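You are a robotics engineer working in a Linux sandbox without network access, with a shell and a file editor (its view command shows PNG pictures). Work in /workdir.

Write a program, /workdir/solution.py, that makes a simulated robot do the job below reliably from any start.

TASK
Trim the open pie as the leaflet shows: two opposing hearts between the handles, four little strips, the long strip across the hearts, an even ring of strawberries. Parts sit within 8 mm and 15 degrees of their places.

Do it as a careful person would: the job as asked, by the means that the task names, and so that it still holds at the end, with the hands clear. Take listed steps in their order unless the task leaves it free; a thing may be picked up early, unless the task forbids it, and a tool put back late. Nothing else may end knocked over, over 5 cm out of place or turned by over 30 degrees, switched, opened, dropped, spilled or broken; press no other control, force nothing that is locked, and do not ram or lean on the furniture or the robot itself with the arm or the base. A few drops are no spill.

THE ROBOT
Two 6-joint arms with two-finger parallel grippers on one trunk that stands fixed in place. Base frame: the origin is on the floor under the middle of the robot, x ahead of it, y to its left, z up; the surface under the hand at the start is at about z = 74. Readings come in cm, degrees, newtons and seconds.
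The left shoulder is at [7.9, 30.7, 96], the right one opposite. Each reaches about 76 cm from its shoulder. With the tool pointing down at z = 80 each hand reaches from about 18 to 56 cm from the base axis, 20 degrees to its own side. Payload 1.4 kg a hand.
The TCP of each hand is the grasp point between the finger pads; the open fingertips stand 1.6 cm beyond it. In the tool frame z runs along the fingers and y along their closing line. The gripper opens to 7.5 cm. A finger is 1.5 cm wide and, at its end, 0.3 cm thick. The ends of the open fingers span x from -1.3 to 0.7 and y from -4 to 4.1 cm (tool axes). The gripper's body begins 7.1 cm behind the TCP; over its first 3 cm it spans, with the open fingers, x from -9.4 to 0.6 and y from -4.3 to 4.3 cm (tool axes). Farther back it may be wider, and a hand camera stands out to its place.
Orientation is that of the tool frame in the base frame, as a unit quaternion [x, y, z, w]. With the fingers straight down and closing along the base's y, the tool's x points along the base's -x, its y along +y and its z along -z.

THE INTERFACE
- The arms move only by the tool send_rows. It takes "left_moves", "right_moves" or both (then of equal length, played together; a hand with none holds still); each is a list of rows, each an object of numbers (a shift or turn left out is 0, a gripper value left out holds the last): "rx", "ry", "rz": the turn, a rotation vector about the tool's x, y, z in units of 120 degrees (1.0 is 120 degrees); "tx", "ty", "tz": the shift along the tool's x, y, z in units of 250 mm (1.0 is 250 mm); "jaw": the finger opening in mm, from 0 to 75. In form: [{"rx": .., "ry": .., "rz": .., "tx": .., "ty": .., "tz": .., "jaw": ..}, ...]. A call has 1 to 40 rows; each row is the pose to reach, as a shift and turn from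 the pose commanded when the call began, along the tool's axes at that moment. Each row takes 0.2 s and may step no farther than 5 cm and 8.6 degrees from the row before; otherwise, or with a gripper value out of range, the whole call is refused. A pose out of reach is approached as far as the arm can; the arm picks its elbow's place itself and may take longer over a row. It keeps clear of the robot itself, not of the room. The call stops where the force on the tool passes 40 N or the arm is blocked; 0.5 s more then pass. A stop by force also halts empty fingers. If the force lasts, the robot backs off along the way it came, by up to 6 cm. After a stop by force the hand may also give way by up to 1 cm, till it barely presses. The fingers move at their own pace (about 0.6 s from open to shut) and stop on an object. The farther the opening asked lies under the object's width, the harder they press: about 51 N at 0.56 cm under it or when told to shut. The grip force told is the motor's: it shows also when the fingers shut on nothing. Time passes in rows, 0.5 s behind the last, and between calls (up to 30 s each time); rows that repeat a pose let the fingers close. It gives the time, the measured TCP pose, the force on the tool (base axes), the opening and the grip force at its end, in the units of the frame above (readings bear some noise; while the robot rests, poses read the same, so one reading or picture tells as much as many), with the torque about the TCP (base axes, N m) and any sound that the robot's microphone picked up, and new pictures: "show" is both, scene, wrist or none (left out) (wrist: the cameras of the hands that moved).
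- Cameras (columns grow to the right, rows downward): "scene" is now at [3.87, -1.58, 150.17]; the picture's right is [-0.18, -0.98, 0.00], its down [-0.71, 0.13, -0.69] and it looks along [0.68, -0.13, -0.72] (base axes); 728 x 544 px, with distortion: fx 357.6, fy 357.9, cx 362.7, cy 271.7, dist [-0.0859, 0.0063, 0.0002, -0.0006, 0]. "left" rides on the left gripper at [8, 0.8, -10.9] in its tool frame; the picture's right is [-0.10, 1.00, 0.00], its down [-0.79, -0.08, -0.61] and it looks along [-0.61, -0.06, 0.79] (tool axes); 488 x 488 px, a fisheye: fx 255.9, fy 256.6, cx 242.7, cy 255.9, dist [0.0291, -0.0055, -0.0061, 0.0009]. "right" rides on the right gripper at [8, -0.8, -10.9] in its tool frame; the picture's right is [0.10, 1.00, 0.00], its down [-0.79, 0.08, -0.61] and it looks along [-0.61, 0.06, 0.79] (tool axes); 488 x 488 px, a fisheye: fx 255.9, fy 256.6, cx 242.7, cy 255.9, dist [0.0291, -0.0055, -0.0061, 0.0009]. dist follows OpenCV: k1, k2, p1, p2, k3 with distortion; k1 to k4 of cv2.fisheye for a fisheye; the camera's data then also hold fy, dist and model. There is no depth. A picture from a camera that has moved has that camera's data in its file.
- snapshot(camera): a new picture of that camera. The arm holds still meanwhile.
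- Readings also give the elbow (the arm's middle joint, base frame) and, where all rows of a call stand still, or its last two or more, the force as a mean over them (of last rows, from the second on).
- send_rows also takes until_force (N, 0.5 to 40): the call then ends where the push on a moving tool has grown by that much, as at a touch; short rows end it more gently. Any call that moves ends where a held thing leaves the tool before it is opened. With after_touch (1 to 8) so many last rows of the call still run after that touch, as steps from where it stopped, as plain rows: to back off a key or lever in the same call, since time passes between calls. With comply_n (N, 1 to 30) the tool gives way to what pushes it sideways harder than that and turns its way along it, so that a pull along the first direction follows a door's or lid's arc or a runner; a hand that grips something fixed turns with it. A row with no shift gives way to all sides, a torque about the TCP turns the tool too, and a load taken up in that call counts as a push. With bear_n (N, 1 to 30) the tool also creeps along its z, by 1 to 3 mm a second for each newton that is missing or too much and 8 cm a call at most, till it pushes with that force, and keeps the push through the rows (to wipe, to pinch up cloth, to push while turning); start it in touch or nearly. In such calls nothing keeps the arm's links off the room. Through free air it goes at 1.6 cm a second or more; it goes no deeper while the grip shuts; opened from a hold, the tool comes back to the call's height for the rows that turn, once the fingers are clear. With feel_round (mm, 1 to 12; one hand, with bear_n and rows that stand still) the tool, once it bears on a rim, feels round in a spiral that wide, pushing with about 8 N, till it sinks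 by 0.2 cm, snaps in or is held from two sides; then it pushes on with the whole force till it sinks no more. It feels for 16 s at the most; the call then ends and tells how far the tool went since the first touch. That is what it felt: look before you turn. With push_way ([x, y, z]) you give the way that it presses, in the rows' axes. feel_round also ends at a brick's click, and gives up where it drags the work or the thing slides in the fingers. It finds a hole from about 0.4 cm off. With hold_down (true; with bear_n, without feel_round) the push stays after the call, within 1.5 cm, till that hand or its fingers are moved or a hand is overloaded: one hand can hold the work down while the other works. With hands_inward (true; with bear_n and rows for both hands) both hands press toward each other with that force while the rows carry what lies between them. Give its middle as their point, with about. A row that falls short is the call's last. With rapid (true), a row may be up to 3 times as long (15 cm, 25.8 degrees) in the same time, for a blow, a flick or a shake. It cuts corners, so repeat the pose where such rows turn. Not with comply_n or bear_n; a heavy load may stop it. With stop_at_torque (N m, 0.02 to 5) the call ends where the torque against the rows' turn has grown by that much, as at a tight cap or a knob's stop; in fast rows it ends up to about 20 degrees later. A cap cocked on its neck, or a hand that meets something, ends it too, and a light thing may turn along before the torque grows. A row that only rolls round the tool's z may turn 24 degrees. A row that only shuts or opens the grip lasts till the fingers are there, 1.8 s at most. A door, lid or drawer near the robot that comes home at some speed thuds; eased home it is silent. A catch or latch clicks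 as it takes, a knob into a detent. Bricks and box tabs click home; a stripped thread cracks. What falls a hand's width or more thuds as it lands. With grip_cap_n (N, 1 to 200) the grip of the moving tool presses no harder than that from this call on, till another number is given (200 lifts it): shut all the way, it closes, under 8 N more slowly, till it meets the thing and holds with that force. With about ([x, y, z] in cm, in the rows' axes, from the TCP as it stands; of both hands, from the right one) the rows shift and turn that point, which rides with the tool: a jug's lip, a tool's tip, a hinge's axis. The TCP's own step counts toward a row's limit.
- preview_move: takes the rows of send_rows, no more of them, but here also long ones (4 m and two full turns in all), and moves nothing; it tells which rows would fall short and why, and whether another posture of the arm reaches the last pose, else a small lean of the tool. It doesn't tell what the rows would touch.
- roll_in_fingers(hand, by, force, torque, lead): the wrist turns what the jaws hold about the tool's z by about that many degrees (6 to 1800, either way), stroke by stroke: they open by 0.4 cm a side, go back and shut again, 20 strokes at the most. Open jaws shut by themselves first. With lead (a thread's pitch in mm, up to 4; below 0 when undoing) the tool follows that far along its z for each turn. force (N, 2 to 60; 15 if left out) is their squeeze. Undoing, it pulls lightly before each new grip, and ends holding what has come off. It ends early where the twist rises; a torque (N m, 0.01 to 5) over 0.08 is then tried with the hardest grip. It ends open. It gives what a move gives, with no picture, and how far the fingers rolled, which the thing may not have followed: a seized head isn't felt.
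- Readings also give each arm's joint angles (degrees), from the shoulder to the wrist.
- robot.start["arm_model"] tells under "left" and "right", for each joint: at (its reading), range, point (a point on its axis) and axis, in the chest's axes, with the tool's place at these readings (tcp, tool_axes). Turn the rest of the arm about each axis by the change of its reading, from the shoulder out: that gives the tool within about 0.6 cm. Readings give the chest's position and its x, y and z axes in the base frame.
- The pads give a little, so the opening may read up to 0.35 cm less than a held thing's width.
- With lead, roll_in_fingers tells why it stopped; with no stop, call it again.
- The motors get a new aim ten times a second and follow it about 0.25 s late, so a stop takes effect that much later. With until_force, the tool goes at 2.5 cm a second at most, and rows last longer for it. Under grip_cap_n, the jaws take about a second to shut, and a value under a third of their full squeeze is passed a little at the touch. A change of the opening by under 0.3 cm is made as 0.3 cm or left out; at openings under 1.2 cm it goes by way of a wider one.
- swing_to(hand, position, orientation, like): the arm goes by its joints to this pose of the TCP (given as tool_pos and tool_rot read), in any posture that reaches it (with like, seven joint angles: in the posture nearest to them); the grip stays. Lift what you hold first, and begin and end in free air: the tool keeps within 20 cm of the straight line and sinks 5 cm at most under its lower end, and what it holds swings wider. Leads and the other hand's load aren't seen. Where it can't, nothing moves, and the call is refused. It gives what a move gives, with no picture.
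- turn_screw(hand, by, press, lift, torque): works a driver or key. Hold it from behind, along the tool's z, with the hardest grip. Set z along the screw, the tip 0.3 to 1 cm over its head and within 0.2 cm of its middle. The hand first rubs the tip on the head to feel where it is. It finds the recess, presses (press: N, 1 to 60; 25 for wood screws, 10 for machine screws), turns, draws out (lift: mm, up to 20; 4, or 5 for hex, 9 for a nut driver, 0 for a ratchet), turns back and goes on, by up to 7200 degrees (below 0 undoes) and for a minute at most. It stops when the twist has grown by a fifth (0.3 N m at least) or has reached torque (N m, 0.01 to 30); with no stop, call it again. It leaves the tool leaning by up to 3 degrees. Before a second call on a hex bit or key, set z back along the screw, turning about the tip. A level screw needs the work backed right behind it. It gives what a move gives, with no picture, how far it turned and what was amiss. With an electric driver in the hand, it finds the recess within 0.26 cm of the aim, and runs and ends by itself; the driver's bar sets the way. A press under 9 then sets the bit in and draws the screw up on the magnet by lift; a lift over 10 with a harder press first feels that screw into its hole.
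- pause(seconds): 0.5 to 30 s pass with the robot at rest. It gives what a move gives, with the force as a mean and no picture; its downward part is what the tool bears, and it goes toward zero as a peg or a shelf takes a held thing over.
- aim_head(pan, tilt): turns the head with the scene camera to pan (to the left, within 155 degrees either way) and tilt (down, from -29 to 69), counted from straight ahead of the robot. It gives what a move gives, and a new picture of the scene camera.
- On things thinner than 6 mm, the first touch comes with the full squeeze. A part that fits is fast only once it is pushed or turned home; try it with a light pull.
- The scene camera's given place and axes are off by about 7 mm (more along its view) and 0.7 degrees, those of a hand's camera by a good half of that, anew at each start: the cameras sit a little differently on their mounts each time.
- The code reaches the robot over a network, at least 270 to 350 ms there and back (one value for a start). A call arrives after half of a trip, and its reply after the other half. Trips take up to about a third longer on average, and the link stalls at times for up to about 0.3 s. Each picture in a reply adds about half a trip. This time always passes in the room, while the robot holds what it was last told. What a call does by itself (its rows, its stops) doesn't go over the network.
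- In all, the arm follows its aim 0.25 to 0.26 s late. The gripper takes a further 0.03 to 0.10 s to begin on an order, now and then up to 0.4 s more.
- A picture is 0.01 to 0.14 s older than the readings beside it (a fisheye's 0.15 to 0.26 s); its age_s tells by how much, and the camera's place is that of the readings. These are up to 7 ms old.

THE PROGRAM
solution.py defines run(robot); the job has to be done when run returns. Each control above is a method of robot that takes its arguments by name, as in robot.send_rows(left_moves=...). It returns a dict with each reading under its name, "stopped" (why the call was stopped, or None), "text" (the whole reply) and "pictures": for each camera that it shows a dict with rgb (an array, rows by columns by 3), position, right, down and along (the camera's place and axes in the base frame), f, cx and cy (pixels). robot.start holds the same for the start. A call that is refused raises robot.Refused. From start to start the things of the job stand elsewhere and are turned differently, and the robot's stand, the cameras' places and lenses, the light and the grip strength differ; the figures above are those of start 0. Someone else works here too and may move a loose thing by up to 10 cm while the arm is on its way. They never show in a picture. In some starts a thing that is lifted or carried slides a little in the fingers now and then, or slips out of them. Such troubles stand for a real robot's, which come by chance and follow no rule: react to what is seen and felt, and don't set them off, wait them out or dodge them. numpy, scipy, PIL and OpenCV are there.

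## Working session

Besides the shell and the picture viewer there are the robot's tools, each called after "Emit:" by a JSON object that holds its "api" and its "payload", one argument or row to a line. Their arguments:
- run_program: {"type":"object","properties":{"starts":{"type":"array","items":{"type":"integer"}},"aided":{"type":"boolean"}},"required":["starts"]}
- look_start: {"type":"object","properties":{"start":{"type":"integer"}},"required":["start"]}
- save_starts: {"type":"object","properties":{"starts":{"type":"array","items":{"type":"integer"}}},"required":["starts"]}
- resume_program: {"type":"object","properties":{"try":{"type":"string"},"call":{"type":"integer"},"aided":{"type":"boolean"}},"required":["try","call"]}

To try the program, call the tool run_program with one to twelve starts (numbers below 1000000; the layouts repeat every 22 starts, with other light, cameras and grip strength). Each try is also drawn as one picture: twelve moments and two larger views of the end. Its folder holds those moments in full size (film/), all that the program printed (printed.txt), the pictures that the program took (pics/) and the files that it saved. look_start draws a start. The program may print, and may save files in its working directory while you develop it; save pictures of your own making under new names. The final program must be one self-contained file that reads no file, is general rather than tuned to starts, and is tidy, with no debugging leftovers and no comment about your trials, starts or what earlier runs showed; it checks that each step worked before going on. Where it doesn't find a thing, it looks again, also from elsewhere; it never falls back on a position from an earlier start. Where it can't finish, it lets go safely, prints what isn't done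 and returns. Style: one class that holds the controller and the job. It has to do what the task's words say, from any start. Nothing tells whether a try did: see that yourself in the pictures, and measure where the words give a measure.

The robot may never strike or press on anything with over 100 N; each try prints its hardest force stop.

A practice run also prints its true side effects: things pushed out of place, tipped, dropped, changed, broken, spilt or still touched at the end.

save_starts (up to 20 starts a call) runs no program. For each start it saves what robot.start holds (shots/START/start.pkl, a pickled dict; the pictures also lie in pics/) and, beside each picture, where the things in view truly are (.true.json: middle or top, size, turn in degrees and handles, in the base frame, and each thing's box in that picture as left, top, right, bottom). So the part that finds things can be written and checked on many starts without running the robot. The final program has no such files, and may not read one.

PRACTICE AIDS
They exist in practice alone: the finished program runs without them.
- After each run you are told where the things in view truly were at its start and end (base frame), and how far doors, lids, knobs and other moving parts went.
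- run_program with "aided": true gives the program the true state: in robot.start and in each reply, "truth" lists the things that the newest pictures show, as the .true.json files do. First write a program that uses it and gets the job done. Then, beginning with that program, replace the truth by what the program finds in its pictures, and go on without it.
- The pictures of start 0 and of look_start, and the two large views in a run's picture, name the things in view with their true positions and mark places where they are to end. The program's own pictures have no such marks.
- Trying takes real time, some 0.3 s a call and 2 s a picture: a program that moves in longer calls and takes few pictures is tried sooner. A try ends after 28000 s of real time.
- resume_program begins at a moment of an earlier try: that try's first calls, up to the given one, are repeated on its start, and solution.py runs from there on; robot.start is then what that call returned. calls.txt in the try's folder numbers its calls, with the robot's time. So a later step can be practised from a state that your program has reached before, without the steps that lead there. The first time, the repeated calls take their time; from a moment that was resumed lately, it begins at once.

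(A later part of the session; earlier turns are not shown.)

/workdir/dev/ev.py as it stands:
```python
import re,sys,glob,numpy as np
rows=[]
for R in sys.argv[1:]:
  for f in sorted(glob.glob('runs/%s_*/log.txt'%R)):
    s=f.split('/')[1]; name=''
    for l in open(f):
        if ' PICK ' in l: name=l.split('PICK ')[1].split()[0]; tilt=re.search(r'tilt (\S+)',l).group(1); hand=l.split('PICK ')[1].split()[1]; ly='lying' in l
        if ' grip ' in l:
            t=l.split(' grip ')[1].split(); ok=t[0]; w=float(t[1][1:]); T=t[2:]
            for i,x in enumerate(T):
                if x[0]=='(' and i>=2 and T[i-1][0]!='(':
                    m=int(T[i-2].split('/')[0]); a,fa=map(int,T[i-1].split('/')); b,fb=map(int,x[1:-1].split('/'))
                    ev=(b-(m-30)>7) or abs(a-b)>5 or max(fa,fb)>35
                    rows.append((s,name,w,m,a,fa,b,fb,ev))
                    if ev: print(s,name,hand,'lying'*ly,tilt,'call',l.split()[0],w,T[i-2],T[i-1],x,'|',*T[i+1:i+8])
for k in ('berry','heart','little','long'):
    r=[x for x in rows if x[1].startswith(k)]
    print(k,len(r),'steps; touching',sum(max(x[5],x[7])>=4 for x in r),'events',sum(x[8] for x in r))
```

Emit:
{"api": "run_program", "payload": {
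  "starts": [12,13,14,15,16,17,18,19,20,21,0,4],
  "aided": true
}}

```text
start 12: the program ran to its end; ended at 1143 s after 421 calls; force stops 0; side effects: none; picture: runs/038_start12/film.png
truly, at the start (base frame, cm): thick pastry heart middle [52.5, 33.5, 75.2], turned -122.0 degrees; thick pastry heart middle [49.1, 25.9, 75.2], turned -106.0 degrees; little pastry strip middle [48.1, 40.2, 75.2], turned -60.0 degrees; little pastry strip middle [43.7, 35.1, 75.2], turned -20.0 degrees; little pastry strip middle [41.8, 30.8, 75.2], turned -28.0 degrees; little pastry strip middle [39.9, 26.5, 75.2], turned -20.0 degrees; long pastry strip middle [41.1, 20.5, 75.2], turned -22.0 degrees; hulled strawberry middle [68.9, -47.6, 76.5], turned 151.0 degrees; hulled strawberry middle [65.9, -56.5, 75.2], turned -165.0 degrees; hulled strawberry middle [39.8, -19.0, 75.7], turned -18.0 degrees; hulled strawberry middle [67.4, -25.0, 75.7], turned -125.0 degrees; hulled strawberry middle [58.7, -28.5, 76.5], turned 166.0 degrees; hulled strawberry middle [35.2, -51.1, 75.7], turned 21.0 degrees; hulled strawberry middle [64.3, -43.5, 76.5], turned -96.0 degrees; hulled strawberry middle [49.4, -53.6, 75.2], turned -82.0 degrees; hulled strawberry middle [44.1, -46.4, 75.7], turned -2.0 degrees
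truly, at the end (base frame, cm): thick pastry heart middle [43.3, -8.3, 78.7], turned 90.0 degrees; thick pastry heart middle [43.4, -2.5, 78.7], turned -90.0 degrees; little pastry strip middle [48.4, -2.5, 78.7], turned -59.0 degrees; little pastry strip middle [38.7, -2.7, 78.7], turned -118.0 degrees; little pastry strip middle [48.3, -8.1, 78.7], turned -119.0 degrees; little pastry strip middle [38.7, -8.0, 78.7], turned 120.0 degrees; long pastry strip middle [43.4, -5.3, 79.5], turned -89.0 degrees; hulled strawberry middle [38.1, 2.0, 80.0], turned 135.0 degrees; hulled strawberry middle [34.8, -2.4, 80.0], turned -28.0 degrees; hulled strawberry middle [51.8, -2.4, 80.0], turned 134.0 degrees; hulled strawberry middle [43.1, 3.9, 80.0], turned -95.0 degrees; hulled strawberry middle [48.6, 2.1, 80.0], turned -179.0 degrees; hulled strawberry middle [43.6, -14.3, 80.0], turned 109.0 degrees; hulled strawberry middle [38.0, -12.5, 80.0], turned -50.0 degrees; hulled strawberry middle [34.9, -8.0, 80.0], turned -111.0 degrees; hulled strawberry middle [48.9, -12.6, 80.0], turned -61.0 degrees
The pie is trimmed.
TRUE count 16
TRUE fit [43.41 -5.27] 90.8
TRUE max 0.26 cm 1 deg tilt 0
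real 969 s, cpu 48 s

start 13: the program ran to its end; ended at 1162 s after 420 calls; force stops 0; side effects: none; picture: runs/038_start13/film.png
truly, at the start (base frame, cm): thick pastry heart middle [57.5, 39.9, 75.2], turned -94.0 degrees; thick pastry heart middle [58.1, 31.5, 75.2], turned -78.0 degrees; little pastry strip middle [48.7, 41.8, 75.2], turned 0.0 degrees; little pastry strip middle [49.0, 37.1, 75.2], turned 8.0 degrees; little pastry strip middle [49.3, 32.4, 75.2], turned 0.0 degrees; little pastry strip middle [49.7, 27.7, 75.2], turned 8.0 degrees; long pastry strip middle [53.6, 22.9, 75.2], turned 6.0 degrees; hulled strawberry middle [34.3, -21.3, 75.7], turned 87.0 degrees; hulled strawberry middle [65.0, -53.4, 75.7], turned 149.0 degrees; hulled strawberry middle [60.0, -41.8, 76.5], turned -128.0 degrees; hulled strawberry middle [40.7, -38.0, 75.7], turned -84.0 degrees; hulled strawberry middle [45.9, 4.7, 75.7], turned -76.0 degrees; hulled strawberry middle [47.3, -30.0, 75.7], turned 91.0 degrees; hulled strawberry middle [72.5, -25.8, 76.5], turned 141.0 degrees; hulled strawberry middle [67.6, -32.8, 76.5], turned 159.0 degrees; hulled strawberry middle [47.6, -3.3, 75.7], turned -52.0 degrees
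truly, at the end (base frame, cm): thick pastry heart middle [48.1, 2.9, 78.7], turned -90.0 degrees; thick pastry heart middle [48.3, -3.1, 78.7], turned 90.0 degrees; little pastry strip middle [43.5, -3.1, 78.7], turned -60.0 degrees; little pastry strip middle [43.3, 2.5, 78.7], turned -118.0 degrees; little pastry strip middle [53.0, 2.7, 78.7], turned -60.0 degrees; little pastry strip middle [53.1, -2.8, 78.7], turned 63.0 degrees; long pastry strip middle [48.3, -0.1, 79.5], turned -89.0 degrees; hulled strawberry middle [56.9, 2.7, 80.0], turned 117.0 degrees; hulled strawberry middle [39.3, -3.1, 80.0], turned 165.0 degrees; hulled strawberry middle [43.1, -7.5, 80.0], turned -82.0 degrees; hulled strawberry middle [48.4, -9.0, 80.0], turned -10.0 degrees; hulled strawberry middle [53.4, 7.2, 80.0], turned 29.0 degrees; hulled strawberry middle [53.8, -7.2, 80.0], turned 106.0 degrees; hulled strawberry middle [39.7, 2.4, 80.0], turned 125.0 degrees; hulled strawberry middle [48.0, 8.5, 80.0], turned -140.0 degrees; hulled strawberry middle [56.8, -2.7, 80.0], turned -156.0 degrees
Trouble: a berry is not where it was
The pie is trimmed.
TRUE count 16
TRUE fit [48.22 -0.16] 91.1
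TRUE max 0.42 cm 1 deg tilt 0
real 960 s, cpu 47 s

start 14: the program ran to its end; ended at 1167 s after 438 calls; force stops 0; side effects: none; picture: runs/038_start14/film.png
truly, at the start (base frame, cm): thick pastry heart middle [61.3, 34.9, 75.2], turned -97.0 degrees; thick pastry heart middle [61.5, 26.5, 75.2], turned -81.0 degrees; little pastry strip middle [52.6, 37.2, 75.2], turned -3.0 degrees; little pastry strip middle [52.7, 32.5, 75.2], turned 5.0 degrees; little pastry strip middle [51.7, 26.9, 75.2], turned -19.0 degrees; little pastry strip middle [52.9, 23.1, 75.2], turned 5.0 degrees; long pastry strip middle [56.6, 18.2, 75.2], turned 3.0 degrees; hulled strawberry middle [43.7, -39.0, 75.2], turned -156.0 degrees; hulled strawberry middle [43.0, 10.6, 75.7], turned -75.0 degrees; hulled strawberry middle [62.1, -46.2, 76.5], turned -81.0 degrees; hulled strawberry middle [74.2, -24.6, 75.7], turned 72.0 degrees; hulled strawberry middle [51.5, -44.7, 76.5], turned 15.0 degrees; hulled strawberry middle [34.2, -21.7, 75.7], turned 151.0 degrees; hulled strawberry middle [69.5, -44.3, 75.7], turned 72.0 degrees; hulled strawberry middle [42.0, -24.9, 75.7], turned 76.0 degrees; hulled strawberry middle [39.2, -45.5, 75.7], turned -37.0 degrees
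truly, at the end (base frame, cm): thick pastry heart middle [46.3, -2.8, 78.7], turned -85.0 degrees; thick pastry heart middle [46.5, -8.6, 78.7], turned 93.0 degrees; little pastry strip middle [41.4, -3.0, 78.7], turned -117.0 degrees; little pastry strip middle [41.6, -8.5, 78.7], turned -59.0 degrees; little pastry strip middle [51.2, -2.8, 78.7], turned -59.0 degrees; little pastry strip middle [51.2, -8.2, 78.7], turned 63.0 degrees; long pastry strip middle [46.3, -5.6, 79.5], turned -88.0 degrees; hulled strawberry middle [37.8, -8.6, 80.0], turned -99.0 degrees; hulled strawberry middle [51.5, 1.7, 80.0], turned -89.0 degrees; hulled strawberry middle [45.9, 3.3, 80.0], turned -5.0 degrees; hulled strawberry middle [41.1, 1.7, 80.0], turned 44.0 degrees; hulled strawberry middle [46.6, -14.8, 80.0], turned 91.0 degrees; hulled strawberry middle [55.0, -2.6, 80.0], turned 152.0 degrees; hulled strawberry middle [41.6, -13.0, 80.0], turned 134.0 degrees; hulled strawberry middle [55.0, -8.0, 80.0], turned 47.0 degrees; hulled strawberry middle [51.8, -12.6, 80.0], turned -95.0 degrees
The pie is trimmed.
TRUE count 16
TRUE fit [46.39 -5.62] 91.6
TRUE max 0.31 cm 3 deg tilt 0
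real 991 s, cpu 53 s

start 15: the program ran to its end; ended at 966 s after 359 calls; force stops 0; side effects: none; picture: runs/038_start15/film.png
truly, at the start (base frame, cm): thick pastry heart middle [53.3, 36.7, 75.2], turned 49.0 degrees; thick pastry heart middle [56.5, 27.9, 75.2], turned -51.0 degrees; little pastry strip middle [45.1, 33.7, 75.2], turned 84.0 degrees; little pastry strip middle [45.9, 28.9, 75.2], turned 35.0 degrees; little pastry strip middle [48.3, 24.8, 75.2], turned 27.0 degrees; little pastry strip middle [52.9, 20.5, 75.2], turned -163.0 degrees; long pastry strip middle [56.3, 18.3, 75.2], turned 33.0 degrees; hulled strawberry middle [71.1, -38.3, 75.7], turned -16.0 degrees; hulled strawberry middle [52.5, -34.9, 76.5], turned 64.0 degrees; hulled strawberry middle [69.0, -48.0, 75.7], turned 145.0 degrees; hulled strawberry middle [69.1, -29.4, 75.7], turned 78.0 degrees; hulled strawberry middle [41.7, -54.9, 75.7], turned 58.0 degrees; hulled strawberry middle [40.3, -26.2, 75.7], turned -120.0 degrees; hulled strawberry middle [31.6, -25.5, 75.7], turned -16.0 degrees; hulled strawberry middle [40.5, -39.1, 75.7], turned 176.0 degrees; hulled strawberry middle [55.8, -54.7, 75.7], turned 97.0 degrees
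truly, at the end (base frame, cm): thick pastry heart middle [43.5, -8.4, 78.7], turned 89.0 degrees; thick pastry heart middle [43.7, -2.6, 78.7], turned -89.0 degrees; little pastry strip middle [38.7, -8.2, 78.7], turned -61.0 degrees; little pastry strip middle [38.7, -2.7, 78.7], turned 61.0 degrees; little pastry strip middle [48.5, -2.8, 78.7], turned -61.0 degrees; little pastry strip middle [48.3, -8.2, 78.7], turned -120.0 degrees; long pastry strip middle [43.6, -5.5, 79.5], turned -91.0 degrees; hulled strawberry middle [35.0, -2.9, 80.0], turned -17.0 degrees; hulled strawberry middle [52.1, -8.4, 80.0], turned 19.0 degrees; hulled strawberry middle [35.3, -8.2, 80.0], turned -169.0 degrees; hulled strawberry middle [38.4, -12.6, 80.0], turned 122.0 degrees; hulled strawberry middle [43.7, -14.3, 80.0], turned -63.0 degrees; hulled strawberry middle [52.1, -2.6, 80.0], turned -150.0 degrees; hulled strawberry middle [49.0, -12.7, 80.0], turned -106.0 degrees; hulled strawberry middle [48.9, 1.8, 80.0], turned -64.0 degrees; hulled strawberry middle [38.2, 1.8, 80.0], turned 97.0 degrees
The pie is trimmed.
TRUE count 16
TRUE fit [43.6  -5.47] 90.6
TRUE max 0.27 cm 2 deg tilt 0
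real 820 s, cpu 39 s

start 16: the program ran to its end; ended at 1617 s after 630 calls; force stops 0; side effects: none; picture: runs/038_start16/film.png
truly, at the start (base frame, cm): thick pastry heart middle [50.8, 25.1, 75.2], turned -91.0 degrees; thick pastry heart middle [53.0, 14.7, 75.2], turned -17.0 degrees; little pastry strip middle [42.0, 26.5, 75.2], turned 3.0 degrees; little pastry strip middle [42.5, 21.8, 75.2], turned 11.0 degrees; little pastry strip middle [43.1, 17.1, 75.2], turned 3.0 degrees; little pastry strip middle [43.7, 12.5, 75.2], turned 11.0 degrees; long pastry strip middle [47.9, 8.0, 75.2], turned 9.0 degrees; hulled strawberry middle [74.7, -52.1, 75.2], turned 109.0 degrees; hulled strawberry middle [75.4, -44.2, 75.2], turned 135.0 degrees; hulled strawberry middle [35.3, -27.3, 75.7], turned 89.0 degrees; hulled strawberry middle [65.6, -49.9, 76.5], turned 128.0 degrees; hulled strawberry middle [51.0, -52.9, 75.9], turned -112.0 degrees; hulled strawberry middle [71.8, -33.0, 75.2], turned 169.0 degrees; hulled strawberry middle [35.7, -53.6, 75.7], turned -28.0 degrees; hulled strawberry middle [69.4, -57.3, 76.5], turned -18.0 degrees; hulled strawberry middle [62.5, -44.0, 76.5], turned -104.0 degrees
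truly, at the end (base frame, cm): thick pastry heart middle [40.4, -19.4, 78.7], turned 92.0 degrees; thick pastry heart middle [40.2, -13.6, 78.7], turned -87.0 degrees; little pastry strip middle [35.5, -14.0, 78.7], turned 64.0 degrees; little pastry strip middle [35.5, -19.4, 78.7], turned -58.0 degrees; little pastry strip middle [44.9, -13.4, 78.7], turned -58.0 degrees; little pastry strip middle [45.1, -18.9, 78.7], turned -116.0 degrees; long pastry strip middle [40.2, -16.5, 79.5], turned 92.0 degrees; hulled strawberry middle [31.7, -13.9, 80.0], turned -145.0 degrees; hulled strawberry middle [31.9, -19.7, 80.0], turned 3.0 degrees; hulled strawberry middle [48.9, -13.0, 80.0], turned 122.0 degrees; hulled strawberry middle [39.8, -7.5, 80.0], turned -155.0 degrees; hulled strawberry middle [45.2, -8.9, 80.0], turned 55.0 degrees; hulled strawberry middle [34.8, -9.3, 80.0], turned 95.0 degrees; hulled strawberry middle [46.1, -23.6, 80.0], turned -70.0 degrees; hulled strawberry middle [35.2, -24.1, 80.0], turned 62.0 degrees; hulled strawberry middle [40.8, -25.5, 80.0], turned -41.0 degrees
Trouble: there is no room to take a berry this way
Trouble: there is no room to take a berry this way
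Trouble: there is no room to take a berry this way
The pie is trimmed.
TRUE count 16
TRUE fit [ 40.31 -16.44] 93.0
TRUE max 0.29 cm 1 deg tilt 0
real 1383 s, cpu 91 s

start 17: the program ran to its end; ended at 963 s after 353 calls; force stops 0; side effects: none; picture: runs/038_start17/film.png
truly, at the start (base frame, cm): thick pastry heart middle [55.3, 34.9, 75.2], turned 143.0 degrees; thick pastry heart middle [57.4, 26.3, 75.2], turned 176.0 degrees; little pastry strip middle [47.5, 33.9, 75.2], turned -155.0 degrees; little pastry strip middle [46.4, 30.5, 75.2], turned 8.0 degrees; little pastry strip middle [46.7, 25.8, 75.2], turned 0.0 degrees; little pastry strip middle [48.5, 21.9, 75.2], turned -115.0 degrees; long pastry strip middle [50.9, 16.3, 75.2], turned 6.0 degrees; hulled strawberry middle [38.2, -19.0, 75.7], turned -159.0 degrees; hulled strawberry middle [30.3, -30.1, 75.7], turned -128.0 degrees; hulled strawberry middle [47.6, -51.4, 76.5], turned -130.0 degrees; hulled strawberry middle [50.1, -39.3, 76.5], turned -128.0 degrees; hulled strawberry middle [64.3, -51.6, 76.5], turned -133.0 degrees; hulled strawberry middle [58.4, -43.2, 76.5], turned -22.0 degrees; hulled strawberry middle [74.5, -25.7, 75.7], turned -83.0 degrees; hulled strawberry middle [69.4, -28.5, 75.7], turned 162.0 degrees; hulled strawberry middle [71.8, -40.1, 75.7], turned 165.0 degrees
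truly, at the end (base frame, cm): thick pastry heart middle [43.6, -2.7, 78.7], turned -88.0 degrees; thick pastry heart middle [43.7, -8.6, 78.7], turned 92.0 degrees; little pastry strip middle [38.6, -3.1, 78.7], turned -116.0 degrees; little pastry strip middle [39.0, -8.6, 78.7], turned -59.0 degrees; little pastry strip middle [48.5, -2.8, 78.7], turned -59.0 degrees; little pastry strip middle [48.7, -8.4, 78.7], turned -116.0 degrees; long pastry strip middle [43.8, -5.7, 79.5], turned -88.0 degrees; hulled strawberry middle [52.5, -8.1, 80.0], turned -171.0 degrees; hulled strawberry middle [49.4, -12.8, 80.0], turned 143.0 degrees; hulled strawberry middle [44.1, -14.7, 80.0], turned -99.0 degrees; hulled strawberry middle [48.4, 1.7, 80.0], turned -112.0 degrees; hulled strawberry middle [38.1, 1.5, 80.0], turned -146.0 degrees; hulled strawberry middle [43.3, 3.3, 80.0], turned -37.0 degrees; hulled strawberry middle [35.3, -3.2, 80.0], turned -97.0 degrees; hulled strawberry middle [38.9, -13.1, 80.0], turned -152.0 degrees; hulled strawberry middle [35.3, -8.8, 80.0], turned -149.0 degrees
The pie is trimmed.
TRUE count 16
TRUE fit [43.73 -5.68] 92.5
TRUE max 0.32 cm 1 deg tilt 0
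real 827 s, cpu 42 s

start 18: the program ran to its end; ended at 1162 s after 437 calls; force stops 0; side effects: none; picture: runs/038_start18/film.png
truly, at the start (base frame, cm): thick pastry heart middle [60.9, 38.2, 75.2], turned -124.0 degrees; thick pastry heart middle [61.7, 29.2, 75.2], turned -87.0 degrees; little pastry strip middle [54.0, 40.7, 75.2], turned -9.0 degrees; little pastry strip middle [53.6, 36.1, 75.2], turned -1.0 degrees; little pastry strip middle [53.2, 31.4, 75.2], turned -9.0 degrees; little pastry strip middle [52.8, 26.7, 75.2], turned -1.0 degrees; long pastry strip middle [55.9, 21.4, 75.2], turned -3.0 degrees; hulled strawberry middle [44.1, -13.9, 75.7], turned -17.0 degrees; hulled strawberry middle [56.0, -17.4, 75.2], turned -2.0 degrees; hulled strawberry middle [37.7, -26.5, 75.7], turned -166.0 degrees; hulled strawberry middle [50.2, -29.6, 76.5], turned -16.0 degrees; hulled strawberry middle [70.8, -33.0, 75.7], turned -177.0 degrees; hulled strawberry middle [44.0, -40.3, 75.7], turned -33.0 degrees; hulled strawberry middle [63.1, -44.0, 76.5], turned -82.0 degrees; hulled strawberry middle [61.2, -21.6, 76.5], turned 11.0 degrees; hulled strawberry middle [56.7, -50.3, 75.7], turned -22.0 degrees
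truly, at the end (base frame, cm): thick pastry heart middle [49.4, 2.6, 78.7], turned -88.0 degrees; thick pastry heart middle [49.2, -3.3, 78.7], turned 92.0 degrees; little pastry strip middle [44.4, 2.1, 78.7], turned -118.0 degrees; little pastry strip middle [44.4, -3.2, 78.7], turned -59.0 degrees; little pastry strip middle [54.1, 2.7, 78.7], turned -59.0 degrees; little pastry strip middle [54.1, -2.9, 78.7], turned 62.0 degrees; long pastry strip middle [49.3, -0.4, 79.5], turned -89.0 degrees; hulled strawberry middle [54.6, -7.5, 80.0], turned -4.0 degrees; hulled strawberry middle [40.6, 2.3, 80.0], turned -74.0 degrees; hulled strawberry middle [57.6, 2.8, 80.0], turned -119.0 degrees; hulled strawberry middle [54.4, 7.3, 80.0], turned 1.0 degrees; hulled strawberry middle [41.0, -3.4, 80.0], turned -175.0 degrees; hulled strawberry middle [49.5, -9.2, 80.0], turned 44.0 degrees; hulled strawberry middle [48.9, 8.6, 80.0], turned -19.0 degrees; hulled strawberry middle [57.8, -2.9, 80.0], turned 14.0 degrees; hulled strawberry middle [44.1, -7.7, 80.0], turned 40.0 degrees
The pie is trimmed.
TRUE count 16
TRUE fit [49.25 -0.31] 91.4
TRUE max 0.26 cm 1 deg tilt 0
real 991 s, cpu 50 s

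start 19: the program ran to its end; ended at 966 s after 363 calls; force stops 0; side effects: none; picture: runs/038_start19/film.png
truly, at the start (base frame, cm): thick pastry heart middle [53.3, 34.7, 75.2], turned -111.0 degrees; thick pastry heart middle [49.7, 25.4, 75.2], turned -21.0 degrees; little pastry strip middle [43.8, 38.5, 75.2], turned -16.0 degrees; little pastry strip middle [44.4, 34.5, 75.2], turned -9.0 degrees; little pastry strip middle [43.4, 29.9, 75.2], turned -17.0 degrees; little pastry strip middle [42.3, 25.3, 75.2], turned -9.0 degrees; long pastry strip middle [44.8, 19.6, 75.2], turned -11.0 degrees; hulled strawberry middle [29.4, -37.4, 75.7], turned -123.0 degrees; hulled strawberry middle [66.3, -49.7, 75.7], turned 67.0 degrees; hulled strawberry middle [50.1, -28.2, 76.5], turned -158.0 degrees; hulled strawberry middle [43.7, -40.7, 75.2], turned 116.0 degrees; hulled strawberry middle [29.0, -29.6, 75.7], turned -88.0 degrees; hulled strawberry middle [63.1, -26.7, 76.5], turned 32.0 degrees; hulled strawberry middle [64.0, -42.2, 76.5], turned 80.0 degrees; hulled strawberry middle [69.2, -33.6, 75.7], turned 119.0 degrees; hulled strawberry middle [74.9, -28.4, 75.7], turned 40.0 degrees
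truly, at the end (base frame, cm): thick pastry heart middle [44.8, -8.7, 78.7], turned 91.0 degrees; thick pastry heart middle [44.9, -3.0, 78.7], turned -87.0 degrees; little pastry strip middle [40.2, -8.5, 78.7], turned 120.0 degrees; little pastry strip middle [49.6, -2.8, 78.7], turned -60.0 degrees; little pastry strip middle [49.8, -8.1, 78.7], turned -117.0 degrees; little pastry strip middle [40.1, -3.1, 78.7], turned -117.0 degrees; long pastry strip middle [44.9, -5.8, 79.5], turned -89.0 degrees; hulled strawberry middle [45.1, -14.5, 80.0], turned -165.0 degrees; hulled strawberry middle [39.1, 1.7, 80.0], turned 69.0 degrees; hulled strawberry middle [53.5, -8.1, 80.0], turned -172.0 degrees; hulled strawberry middle [36.3, -8.5, 80.0], turned 86.0 degrees; hulled strawberry middle [50.3, -12.8, 80.0], turned -161.0 degrees; hulled strawberry middle [53.3, -2.6, 80.0], turned 32.0 degrees; hulled strawberry middle [49.4, 1.6, 80.0], turned 96.0 degrees; hulled strawberry middle [39.7, -13.1, 80.0], turned 150.0 degrees; hulled strawberry middle [36.0, -3.1, 80.0], turned 26.0 degrees
The pie is trimmed.
TRUE count 16
TRUE fit [44.8  -5.65] 91.7
TRUE max 0.50 cm 1 deg tilt 0
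real 818 s, cpu 35 s

start 20: the program ran to its end; ended at 1348 s after 508 calls; force stops 0; side effects: none; picture: runs/038_start20/film.png
truly, at the start (base frame, cm): thick pastry heart middle [51.3, 22.6, 75.2], turned -104.0 degrees; thick pastry heart middle [50.4, 14.3, 75.2], turned -88.0 degrees; little pastry strip middle [42.9, 26.0, 75.2], turned -10.0 degrees; little pastry strip middle [42.5, 21.3, 75.2], turned -2.0 degrees; little pastry strip middle [42.0, 16.6, 75.2], turned -10.0 degrees; little pastry strip middle [41.5, 12.0, 75.2], turned -2.0 degrees; long pastry strip middle [44.6, 6.6, 75.2], turned -4.0 degrees; hulled strawberry middle [33.5, -41.7, 75.7], turned 134.0 degrees; hulled strawberry middle [35.0, -21.2, 75.7], turned -32.0 degrees; hulled strawberry middle [56.2, -50.8, 76.5], turned -22.0 degrees; hulled strawberry middle [52.2, -62.7, 75.7], turned 69.0 degrees; hulled strawberry middle [44.5, -30.9, 75.7], turned 107.0 degrees; hulled strawberry middle [71.3, -36.0, 75.7], turned 88.0 degrees; hulled strawberry middle [42.6, -47.3, 75.7], turned 138.0 degrees; hulled strawberry middle [60.2, -61.8, 75.2], turned -170.0 degrees; hulled strawberry middle [43.8, -54.7, 75.2], turned 99.0 degrees
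truly, at the end (base frame, cm): thick pastry heart middle [43.8, -13.2, 78.7], turned -88.0 degrees; thick pastry heart middle [43.9, -18.9, 78.7], turned 91.0 degrees; little pastry strip middle [39.1, -13.5, 78.7], turned -118.0 degrees; little pastry strip middle [39.0, -18.9, 78.7], turned -60.0 degrees; little pastry strip middle [48.7, -13.2, 78.7], turned -59.0 degrees; little pastry strip middle [48.9, -18.7, 78.7], turned -118.0 degrees; long pastry strip middle [43.9, -16.1, 79.5], turned 92.0 degrees; hulled strawberry middle [49.4, -23.2, 80.0], turned 45.0 degrees; hulled strawberry middle [52.7, -18.7, 80.0], turned -75.0 degrees; hulled strawberry middle [44.0, -25.0, 80.0], turned 70.0 degrees; hulled strawberry middle [44.1, -6.9, 80.0], turned 40.0 degrees; hulled strawberry middle [49.1, -8.5, 80.0], turned -164.0 degrees; hulled strawberry middle [38.8, -23.4, 80.0], turned 121.0 degrees; hulled strawberry middle [52.3, -13.0, 80.0], turned -132.0 degrees; hulled strawberry middle [35.5, -18.9, 80.0], turned 16.0 degrees; hulled strawberry middle [38.6, -8.7, 80.0], turned -32.0 degrees
Trouble: a berry slipped out of the fingers
The pie is trimmed.
TRUE count 16
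TRUE fit [ 43.95 -16.01] 91.0
TRUE max 0.33 cm 1 deg tilt 0
real 1097 s, cpu 51 s

start 21: the program ran to its end; ended at 953 s after 373 calls; force stops 0; side effects: none; picture: runs/038_start21/film.png
truly, at the start (base frame, cm): thick pastry heart middle [52.3, 35.3, 75.2], turned -77.0 degrees; thick pastry heart middle [58.2, 26.1, 75.2], turned 48.0 degrees; little pastry strip middle [43.3, 34.6, 75.2], turned 17.0 degrees; little pastry strip middle [45.0, 30.2, 75.2], turned 25.0 degrees; little pastry strip middle [46.7, 25.8, 75.2], turned 17.0 degrees; little pastry strip middle [48.4, 21.4, 75.2], turned 25.0 degrees; long pastry strip middle [53.5, 18.0, 75.2], turned 23.0 degrees; hulled strawberry middle [59.9, -58.0, 75.7], turned 63.0 degrees; hulled strawberry middle [43.0, -26.2, 75.7], turned -52.0 degrees; hulled strawberry middle [72.8, -27.4, 75.7], turned -90.0 degrees; hulled strawberry middle [67.9, -31.9, 75.7], turned -176.0 degrees; hulled strawberry middle [61.9, -41.6, 76.5], turned -154.0 degrees; hulled strawberry middle [42.3, -20.7, 75.7], turned -59.0 degrees; hulled strawberry middle [40.7, -32.0, 75.7], turned -134.0 degrees; hulled strawberry middle [55.1, -40.2, 76.5], turned 64.0 degrees; hulled strawberry middle [60.2, -47.9, 76.5], turned -58.0 degrees
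truly, at the end (base frame, cm): thick pastry heart middle [42.5, -2.6, 78.7], turned -88.0 degrees; thick pastry heart middle [42.6, -8.4, 78.7], turned 92.0 degrees; little pastry strip middle [37.7, -2.9, 78.7], turned 63.0 degrees; little pastry strip middle [38.1, -8.3, 78.7], turned -59.0 degrees; little pastry strip middle [47.6, -2.5, 78.7], turned -60.0 degrees; little pastry strip middle [47.6, -8.2, 78.7], turned 62.0 degrees; long pastry strip middle [42.7, -5.9, 79.5], turned -90.0 degrees; hulled strawberry middle [34.3, -8.5, 80.0], turned 79.0 degrees; hulled strawberry middle [48.2, -12.7, 80.0], turned -96.0 degrees; hulled strawberry middle [34.4, -3.1, 80.0], turned -103.0 degrees; hulled strawberry middle [37.4, 1.6, 80.0], turned 155.0 degrees; hulled strawberry middle [42.4, 3.5, 80.0], turned -167.0 degrees; hulled strawberry middle [51.3, -8.1, 80.0], turned -134.0 degrees; hulled strawberry middle [51.2, -2.4, 80.0], turned -59.0 degrees; hulled strawberry middle [47.8, 1.9, 80.0], turned 64.0 degrees; hulled strawberry middle [37.4, -13.0, 80.0], turned -13.0 degrees
The pie is trimmed.
TRUE count 16
TRUE fit [42.72 -5.54] 91.5
TRUE max 0.36 cm 2 deg tilt 0
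real 842 s, cpu 42 s

start 0: the program ran to its end; ended at 1177 s after 440 calls; force stops 0; side effects: none; picture: runs/038_start0/film.png
truly, at the start (base frame, cm): thick pastry heart middle [54.6, 26.0, 75.2], turned 99.0 degrees; thick pastry heart middle [51.4, 17.1, 75.2], turned -90.0 degrees; little pastry strip middle [44.4, 29.2, 75.2], turned -12.0 degrees; little pastry strip middle [43.7, 24.5, 75.2], turned -4.0 degrees; little pastry strip middle [42.0, 20.9, 75.2], turned -34.0 degrees; little pastry strip middle [42.4, 15.2, 75.2], turned -4.0 degrees; long pastry strip middle [45.2, 9.7, 75.2], turned -6.0 degrees; hulled strawberry middle [68.6, -54.0, 75.7], turned 51.0 degrees; hulled strawberry middle [37.2, -33.3, 75.7], turned -60.0 degrees; hulled strawberry middle [72.6, -48.3, 75.7], turned 127.0 degrees; hulled strawberry middle [49.0, -51.1, 76.5], turned 86.0 degrees; hulled strawberry middle [28.8, -32.9, 75.7], turned -19.0 degrees; hulled strawberry middle [48.7, -64.0, 75.7], turned 172.0 degrees; hulled strawberry middle [54.9, -43.3, 76.5], turned 178.0 degrees; hulled strawberry middle [71.7, -61.1, 75.7], turned 73.0 degrees; hulled strawberry middle [35.6, -21.1, 75.7], turned -87.0 degrees
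truly, at the end (base frame, cm): thick pastry heart middle [42.3, -19.6, 78.7], turned 93.0 degrees; thick pastry heart middle [42.0, -13.6, 78.7], turned -86.0 degrees; little pastry strip middle [37.1, -13.9, 78.7], turned -116.0 degrees; little pastry strip middle [37.2, -19.4, 78.7], turned -58.0 degrees; little pastry strip middle [46.6, -13.6, 78.7], turned -58.0 degrees; little pastry strip middle [47.0, -19.0, 78.7], turned -116.0 degrees; long pastry strip middle [41.9, -16.3, 79.5], turned 93.0 degrees; hulled strawberry middle [37.2, -24.0, 80.0], turned 114.0 degrees; hulled strawberry middle [46.8, -9.0, 80.0], turned 153.0 degrees; hulled strawberry middle [33.7, -19.8, 80.0], turned 98.0 degrees; hulled strawberry middle [50.4, -13.1, 80.0], turned 178.0 degrees; hulled strawberry middle [47.7, -23.5, 80.0], turned -76.0 degrees; hulled strawberry middle [41.8, -7.7, 80.0], turned 143.0 degrees; hulled strawberry middle [42.4, -25.5, 80.0], turned 0.0 degrees; hulled strawberry middle [33.1, -13.9, 80.0], turned 62.0 degrees; hulled strawberry middle [50.8, -18.7, 80.0], turned -116.0 degrees
Trouble: stopped in row 6 (right hand): the arm was blocked (hand on something outside); the commanded pose is
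The pie is trimmed.
TRUE count 16
TRUE fit [ 42.02 -16.48] 93.4
TRUE max 0.37 cm 1 deg tilt 0
real 981 s, cpu 48 s

start 4: the program ran to its end; ended at 1273 s after 482 calls; force stops 0; side effects: none; picture: runs/038_start4/film.png
truly, at the start (base frame, cm): thick pastry heart middle [63.2, 25.5, 75.2], turned -111.0 degrees; thick pastry heart middle [62.4, 15.6, 75.2], turned 71.0 degrees; little pastry strip middle [55.3, 29.9, 75.2], turned -17.0 degrees; little pastry strip middle [54.3, 25.3, 75.2], turned -9.0 degrees; little pastry strip middle [53.2, 20.7, 75.2], turned -17.0 degrees; little pastry strip middle [52.2, 16.1, 75.2], turned -9.0 degrees; long pastry strip middle [54.6, 10.5, 75.2], turned -11.0 degrees; hulled strawberry middle [51.2, -57.4, 76.5], turned 70.0 degrees; hulled strawberry middle [71.4, -38.2, 75.7], turned -154.0 degrees; hulled strawberry middle [43.8, -51.9, 75.2], turned -111.0 degrees; hulled strawberry middle [38.5, -65.3, 75.7], turned -141.0 degrees; hulled strawberry middle [58.8, -49.2, 76.5], turned -29.0 degrees; hulled strawberry middle [76.6, -40.5, 75.7], turned 167.0 degrees; hulled strawberry middle [43.9, -19.8, 75.7], turned 120.0 degrees; hulled strawberry middle [64.0, -64.2, 75.7], turned -142.0 degrees; hulled strawberry middle [36.9, -46.4, 75.7], turned 12.0 degrees
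truly, at the end (base frame, cm): thick pastry heart middle [42.4, -13.3, 78.7], turned -87.0 degrees; thick pastry heart middle [42.3, -19.2, 78.7], turned 93.0 degrees; little pastry strip middle [37.2, -13.7, 78.7], turned -117.0 degrees; little pastry strip middle [37.5, -19.2, 78.7], turned -58.0 degrees; little pastry strip middle [47.0, -13.5, 78.7], turned -59.0 degrees; little pastry strip middle [47.1, -18.8, 78.7], turned 64.0 degrees; long pastry strip middle [42.3, -16.3, 79.5], turned -87.0 degrees; hulled strawberry middle [42.6, -25.3, 80.0], turned 162.0 degrees; hulled strawberry middle [37.3, -23.6, 80.0], turned -92.0 degrees; hulled strawberry middle [34.2, -19.4, 80.0], turned -148.0 degrees; hulled strawberry middle [47.8, -23.5, 80.0], turned 175.0 degrees; hulled strawberry middle [42.2, -7.4, 80.0], turned -72.0 degrees; hulled strawberry middle [33.5, -14.0, 80.0], turned 155.0 degrees; hulled strawberry middle [47.4, -8.7, 80.0], turned -162.0 degrees; hulled strawberry middle [37.1, -9.5, 80.0], turned -155.0 degrees; hulled strawberry middle [51.0, -13.1, 80.0], turned 105.0 degrees
Trouble: the hand fell short of its aim
Trouble: a berry is not where it was
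The pie is trimmed.
TRUE count 16
TRUE fit [ 42.35 -16.32] 91.6
TRUE max 0.40 cm 1 deg tilt 0
real 1063 s, cpu 54 s
```

View /workdir/runs/038_start16/film.png

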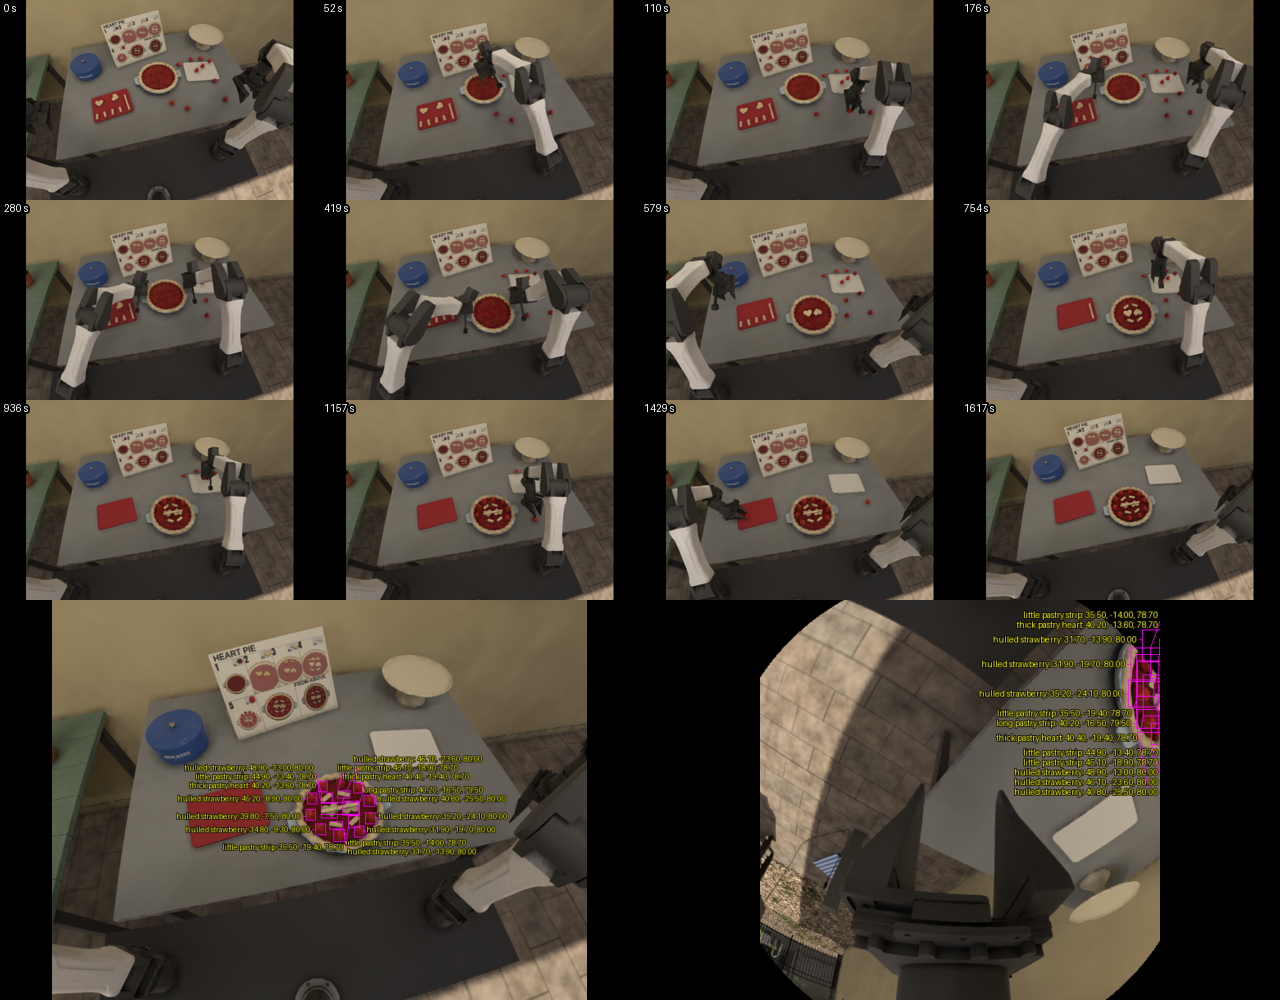

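```bash
cd /workdir && cp -r src tmp/src_038 && python dev/ev.py 038 | cut -c1-150; for s in 12 13 14 15 16 17 18 19 20 21 0 4; do f=runs/038_start$s/log.txt; echo "$s picks $(grep -c PICK $f) rakes $(grep -c 'RAKE ' $f) search $(grep -c SEARCH $f) stops $(grep -c STOPPED $f) slides: $(grep -E 'SLIDE' $f | awk '{printf "%s ",$4}') yaws $(grep SURVEYED $f | sed 's/.*\] \([-0-9.]*\) \(False\|True\).*/\1/' | tr '\n' ' ')"; done
```

```text
038_start12 berry15 right lying 49/49 call 367 2.93 308/1 283/37 (283/32) |
berry 206 steps; touching 177 events 1
heart 36 steps; touching 35 events 0
little 61 steps; touching 59 events 0
long 18 steps; touching 15 events 0
12 picks 23 rakes 0 search 0 stops 0 slides: 19.0 10.0  yaws 89.8 88.9 89.8 
13 picks 21 rakes 0 search 0 stops 0 slides: 19.0 16.0 10.0  yaws 89.6 89.9 90.5 90.1 
14 picks 23 rakes 0 search 1 stops 0 slides: 17.0 14.0  yaws 90.0 90.1 91.8 
15 picks 18 rakes 0 search 1 stops 0 slides: 18.0 9.0  yaws 89.8 89.7 89.8 
16 picks 34 rakes 1 search 0 stops 0 slides: 21.0 17.0 11.0 5.0  yaws 89.8 88.9 89.4 91.4 92.4 
17 picks 18 rakes 0 search 0 stops 0 slides: 18.0 9.0  yaws 89.4 90.2 91.5 
18 picks 22 rakes 0 search 0 stops 0 slides: 13.0 8.0  yaws 90.0 91.0 91.9 
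19 picks 18 rakes 1 search 0 stops 0 slides: 18.0 13.0  yaws 90.5 90.7 91.9 
20 picks 23 rakes 2 search 1 stops 0 slides: 20.0 15.0 11.0 8.0  yaws 89.8 89.0 89.2 89.8 91.1 
21 picks 18 rakes 0 search 0 stops 1 slides: 19.0 12.0  yaws 89.5 89.5 90.8 
0 picks 18 rakes 1 search 0 stops 1 slides: 20.0 18.0 9.0 4.0  yaws 89.6 90.1 89.8 91.1 92.0 
4 picks 22 rakes 1 search 2 stops 0 slides: 19.0 17.0 14.0 8.0  yaws 89.5 88.6 88.8 90.3 91.8 
```

```bash
cd /workdir && ls runs/038_start16/film runs/038_start16 | head -30 | tr '\n' ' '; python - <<'E'
import cv2,numpy as np
a=cv2.imread('start0/pics/000_scene.png'); b=cv2.imread('runs/038_start16/film.png')
print(a.shape,b.shape)
A=cv2.resize(a[150:350,250:520],None,fx=3,fy=3,interpolation=cv2.INTER_CUBIC)
B=cv2.resize(b[735:885,240:442],(810,600),interpolation=cv2.INTER_CUBIC)
cv2.imwrite('tmp/a.png',np.hstack([A,B]))
E
```

```text
runs/038_start16: calls.pkl calls.txt end.pkl film film.png log.txt pics printed.txt s003_scene.pkl s005_left.pkl s006_left.pkl s007_left.pkl s008_left.pkl s009_left.pkl s012_right.pkl s013_right.pkl s014_right.pkl s015_right.pkl s016_right.pkl s019_scene.pkl s020_right.pkl s021_right.pkl s030_right.pkl s031_right.pkl s032_right.pkl s035_right.pkl s036_right.pkl s037_right.pkl s048_right.pkl (544, 728, 3) (1000, 1280, 3)
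```

View /workdir/tmp/a.png

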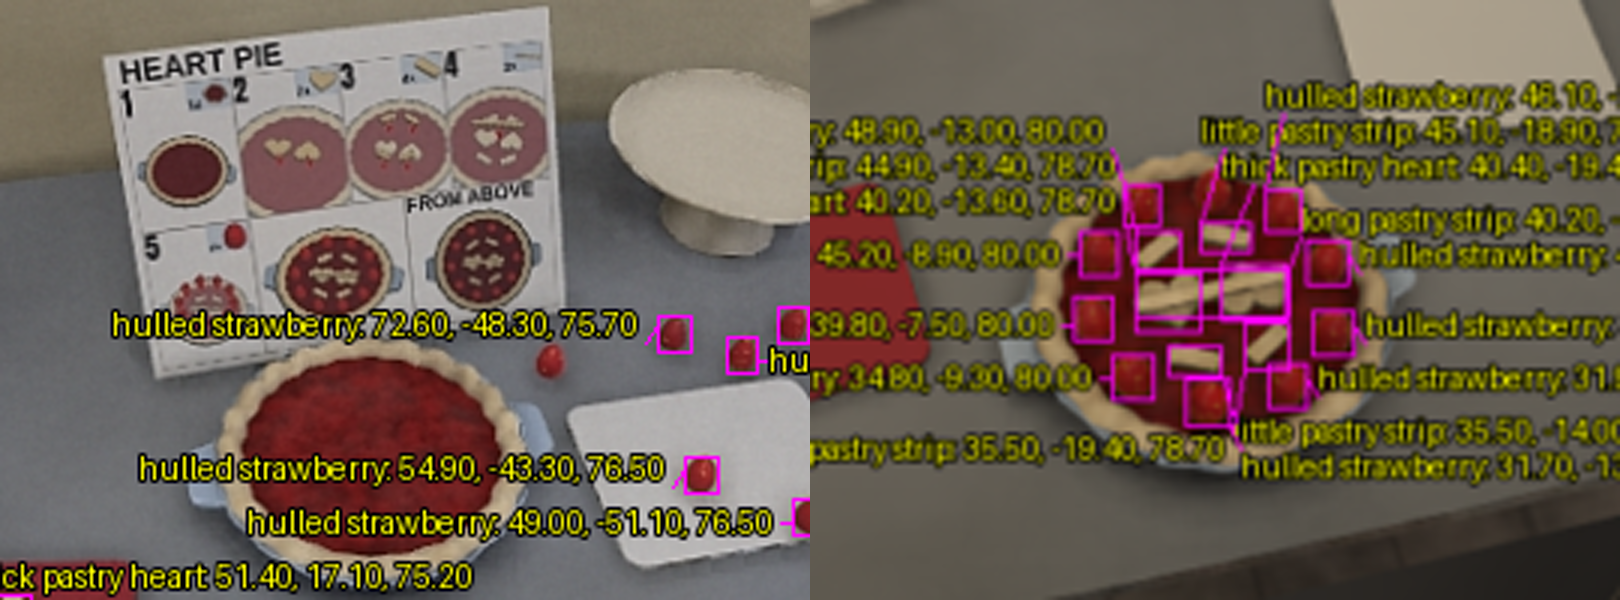

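```bash
cd /workdir && for s in 0 4; do echo == $s; grep -E "SLIDE|loaded|STOPPED|settled|Trouble|PICK" runs/038_start$s/log.txt | awk '/SLIDE/{on=1} /PICK hea/{exit} on' | sed -e 's/array//g; s/(\[[^]]*\]), (\[\([^,]*\),[^]]*\]))/\1/g; s/[][(),]//g; s/  */ /g' | cut -c1-110 | awk '/loaded/{printf "%s/%s:%s/%s ",$4,$6,$8,$10; next} {print ""; printf "%s ", $0}' ; echo; done
```

```text
== 0

 30 113.2 SLIDE 20.0 61.43 -14.81 74.01 89.5971981195183 
 41 147.8 settled 0.02 0.03 0.08 
 45 156.1 settled 0.02 -0.04 0.06 66.12/78.46:65.8/77.73 65.78/78.55:65.59/77.91 65.57/78.6:65.53/77.95 65.38/78.66:65.31/77.95 64.96/78.69:64.87/77.96 64.46/78.72:64.38/78.02 63.87/78.79:63.65/78.04 62.81/79.01:62.61/78.23 
 61 198.0 SLIDE 18.0 59.23 -14.94 74. 90.09313263704168 
 70 226.4 settled 0.13 -0.01 0.13 
 72 231.1 settled -0.05 0.12 -0.08 64.03/78.41:63.58/77.81 63.68/78.51:63.36/78.02 63.53/78.62:63.24/78. 63.29/78.56:63.03/78.01 62.8/78.66:62.55/78.06 62.14/78.71:62./78.19 61.15/78.77:61.02/78.23 59.38/78.94:59.27/78.26 57.48/78.9:57.32/78.27 55.69/78.92:55.67/78.44 53.91/79.05:54.11/78.45 
 90 278.0 SLIDE 9.0 50.72 -15.51 74. 89.8130263785656 
100 307.4 settled -0.14 0.06 -0.16 
104 315.8 settled -0.08 0.05 -0.04 55.43/77.87:55.08/77.99 55.18/77.95:54.93/78.07 54.91/78.:54.77/78.1 54.65/78.11:54.5/78.15 54.14/78.15:54.07/78.17 53.4/78.21:53.35/78.2 51.96/78.47:52.12/78.38 50.35/78.59:50.54/78.44 48.56/78.63:49.04/78.58 
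120 356.9 SLIDE 4.0 45.45 -15.79 74. 91.12756661222834 
129 383.6 settled 0.06 -0.11 0.04 
131 388.3 settled 0.06 -0. -0.09 49.8/77.92:50.18/77.94 49.61/78.06:49.94/78.13 49.37/78.05:49.68/78.11 49.09/78.09:49.56/78.22 48.51/78.18:49.03/78.19 47.18/78.23:48.22/78.22 45.6/78.45:46.73/78.39 
139 405.6 STOPPED stopped in row 6 right hand: the arm was blocked hand on something outside; the commanded po 
Trouble: stopped in row 6 right hand: the arm was blocked hand on something outside; the commanded pose is now 
== 4

 54 161.7 SLIDE 19.0 60.71 -14.3 74. 89.32524759971196 
 66 202.4 settled 0.18 0.01 0.04 
 69 209.0 settled 0.04 -0.11 -0.03 65.44/78.23:64.99/77.87 65.11/78.44:64.78/78.13 64.87/78.47:64.58/78.09 64.66/78.6:64.4/78.11 64.27/78.55:64.02/78.16 63.71/78.72:63.51/78.23 62.98/78.79:62.71/78.25 61.72/78.88:61.24/78.34 
 85 251.2 SLIDE 17.0 58.09 -14.46 74. 88.6483318739016 
 94 279.8 settled 0.11 -0.01 -0.03 
 96 284.5 settled 0.03 0.09 0.14 63.03/78.09:62.22/77.92 62.8/78.34:61.98/78.02 62.56/78.3:61.93/78.04 62.32/78.45:61.65/78.07 61.66/78.4:61.04/78.12 60.79/78.58:60.23/78.31 59.45/78.76:58.79/78.31 
111 325.0 SLIDE 14.0 55.57 -14.59 74. 88.75292077905212 
119 351.6 settled -0.03 0.05 -0.  
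121 356.3 settled -0.01 0.12 0.07 60.45/78.02:59.6/78.04 60.24/78.28:59.32/78.23 59.95/78.19:59.2/78.11 59.78/78.34:58.96/78.19 59.44/78.35:58.59/78.23 58.83/78.36:58.06/78.24 58.02/78.46:57.32/78.39 56.42/78.5:56.02/78.38 54.11/78.59:54.2/78.43 52.48/78.69:52.61/78.58 
138 400.5 SLIDE 8.0 49.21 -14.95 74. 90.30716091076174 
148 430.1 settled 0.07 -0.17 0.1  
150 434.8 settled 0.08 -0.03 -0.01 53.69/77.93:53.88/78.05 53.44/78.07:53.63/78.11 53.33/78.07:53.54/78.11 53.01/78.07:53.25/78.2 52.41/78.1:52.77/78.15 51.7/78.28:51.94/78.19 50.21/78.38:50.68/78.26 48.38/78.44:48.99/78.36 46.66/78.54:47.43/78.5 45./78.54:45.93/78.46 
```

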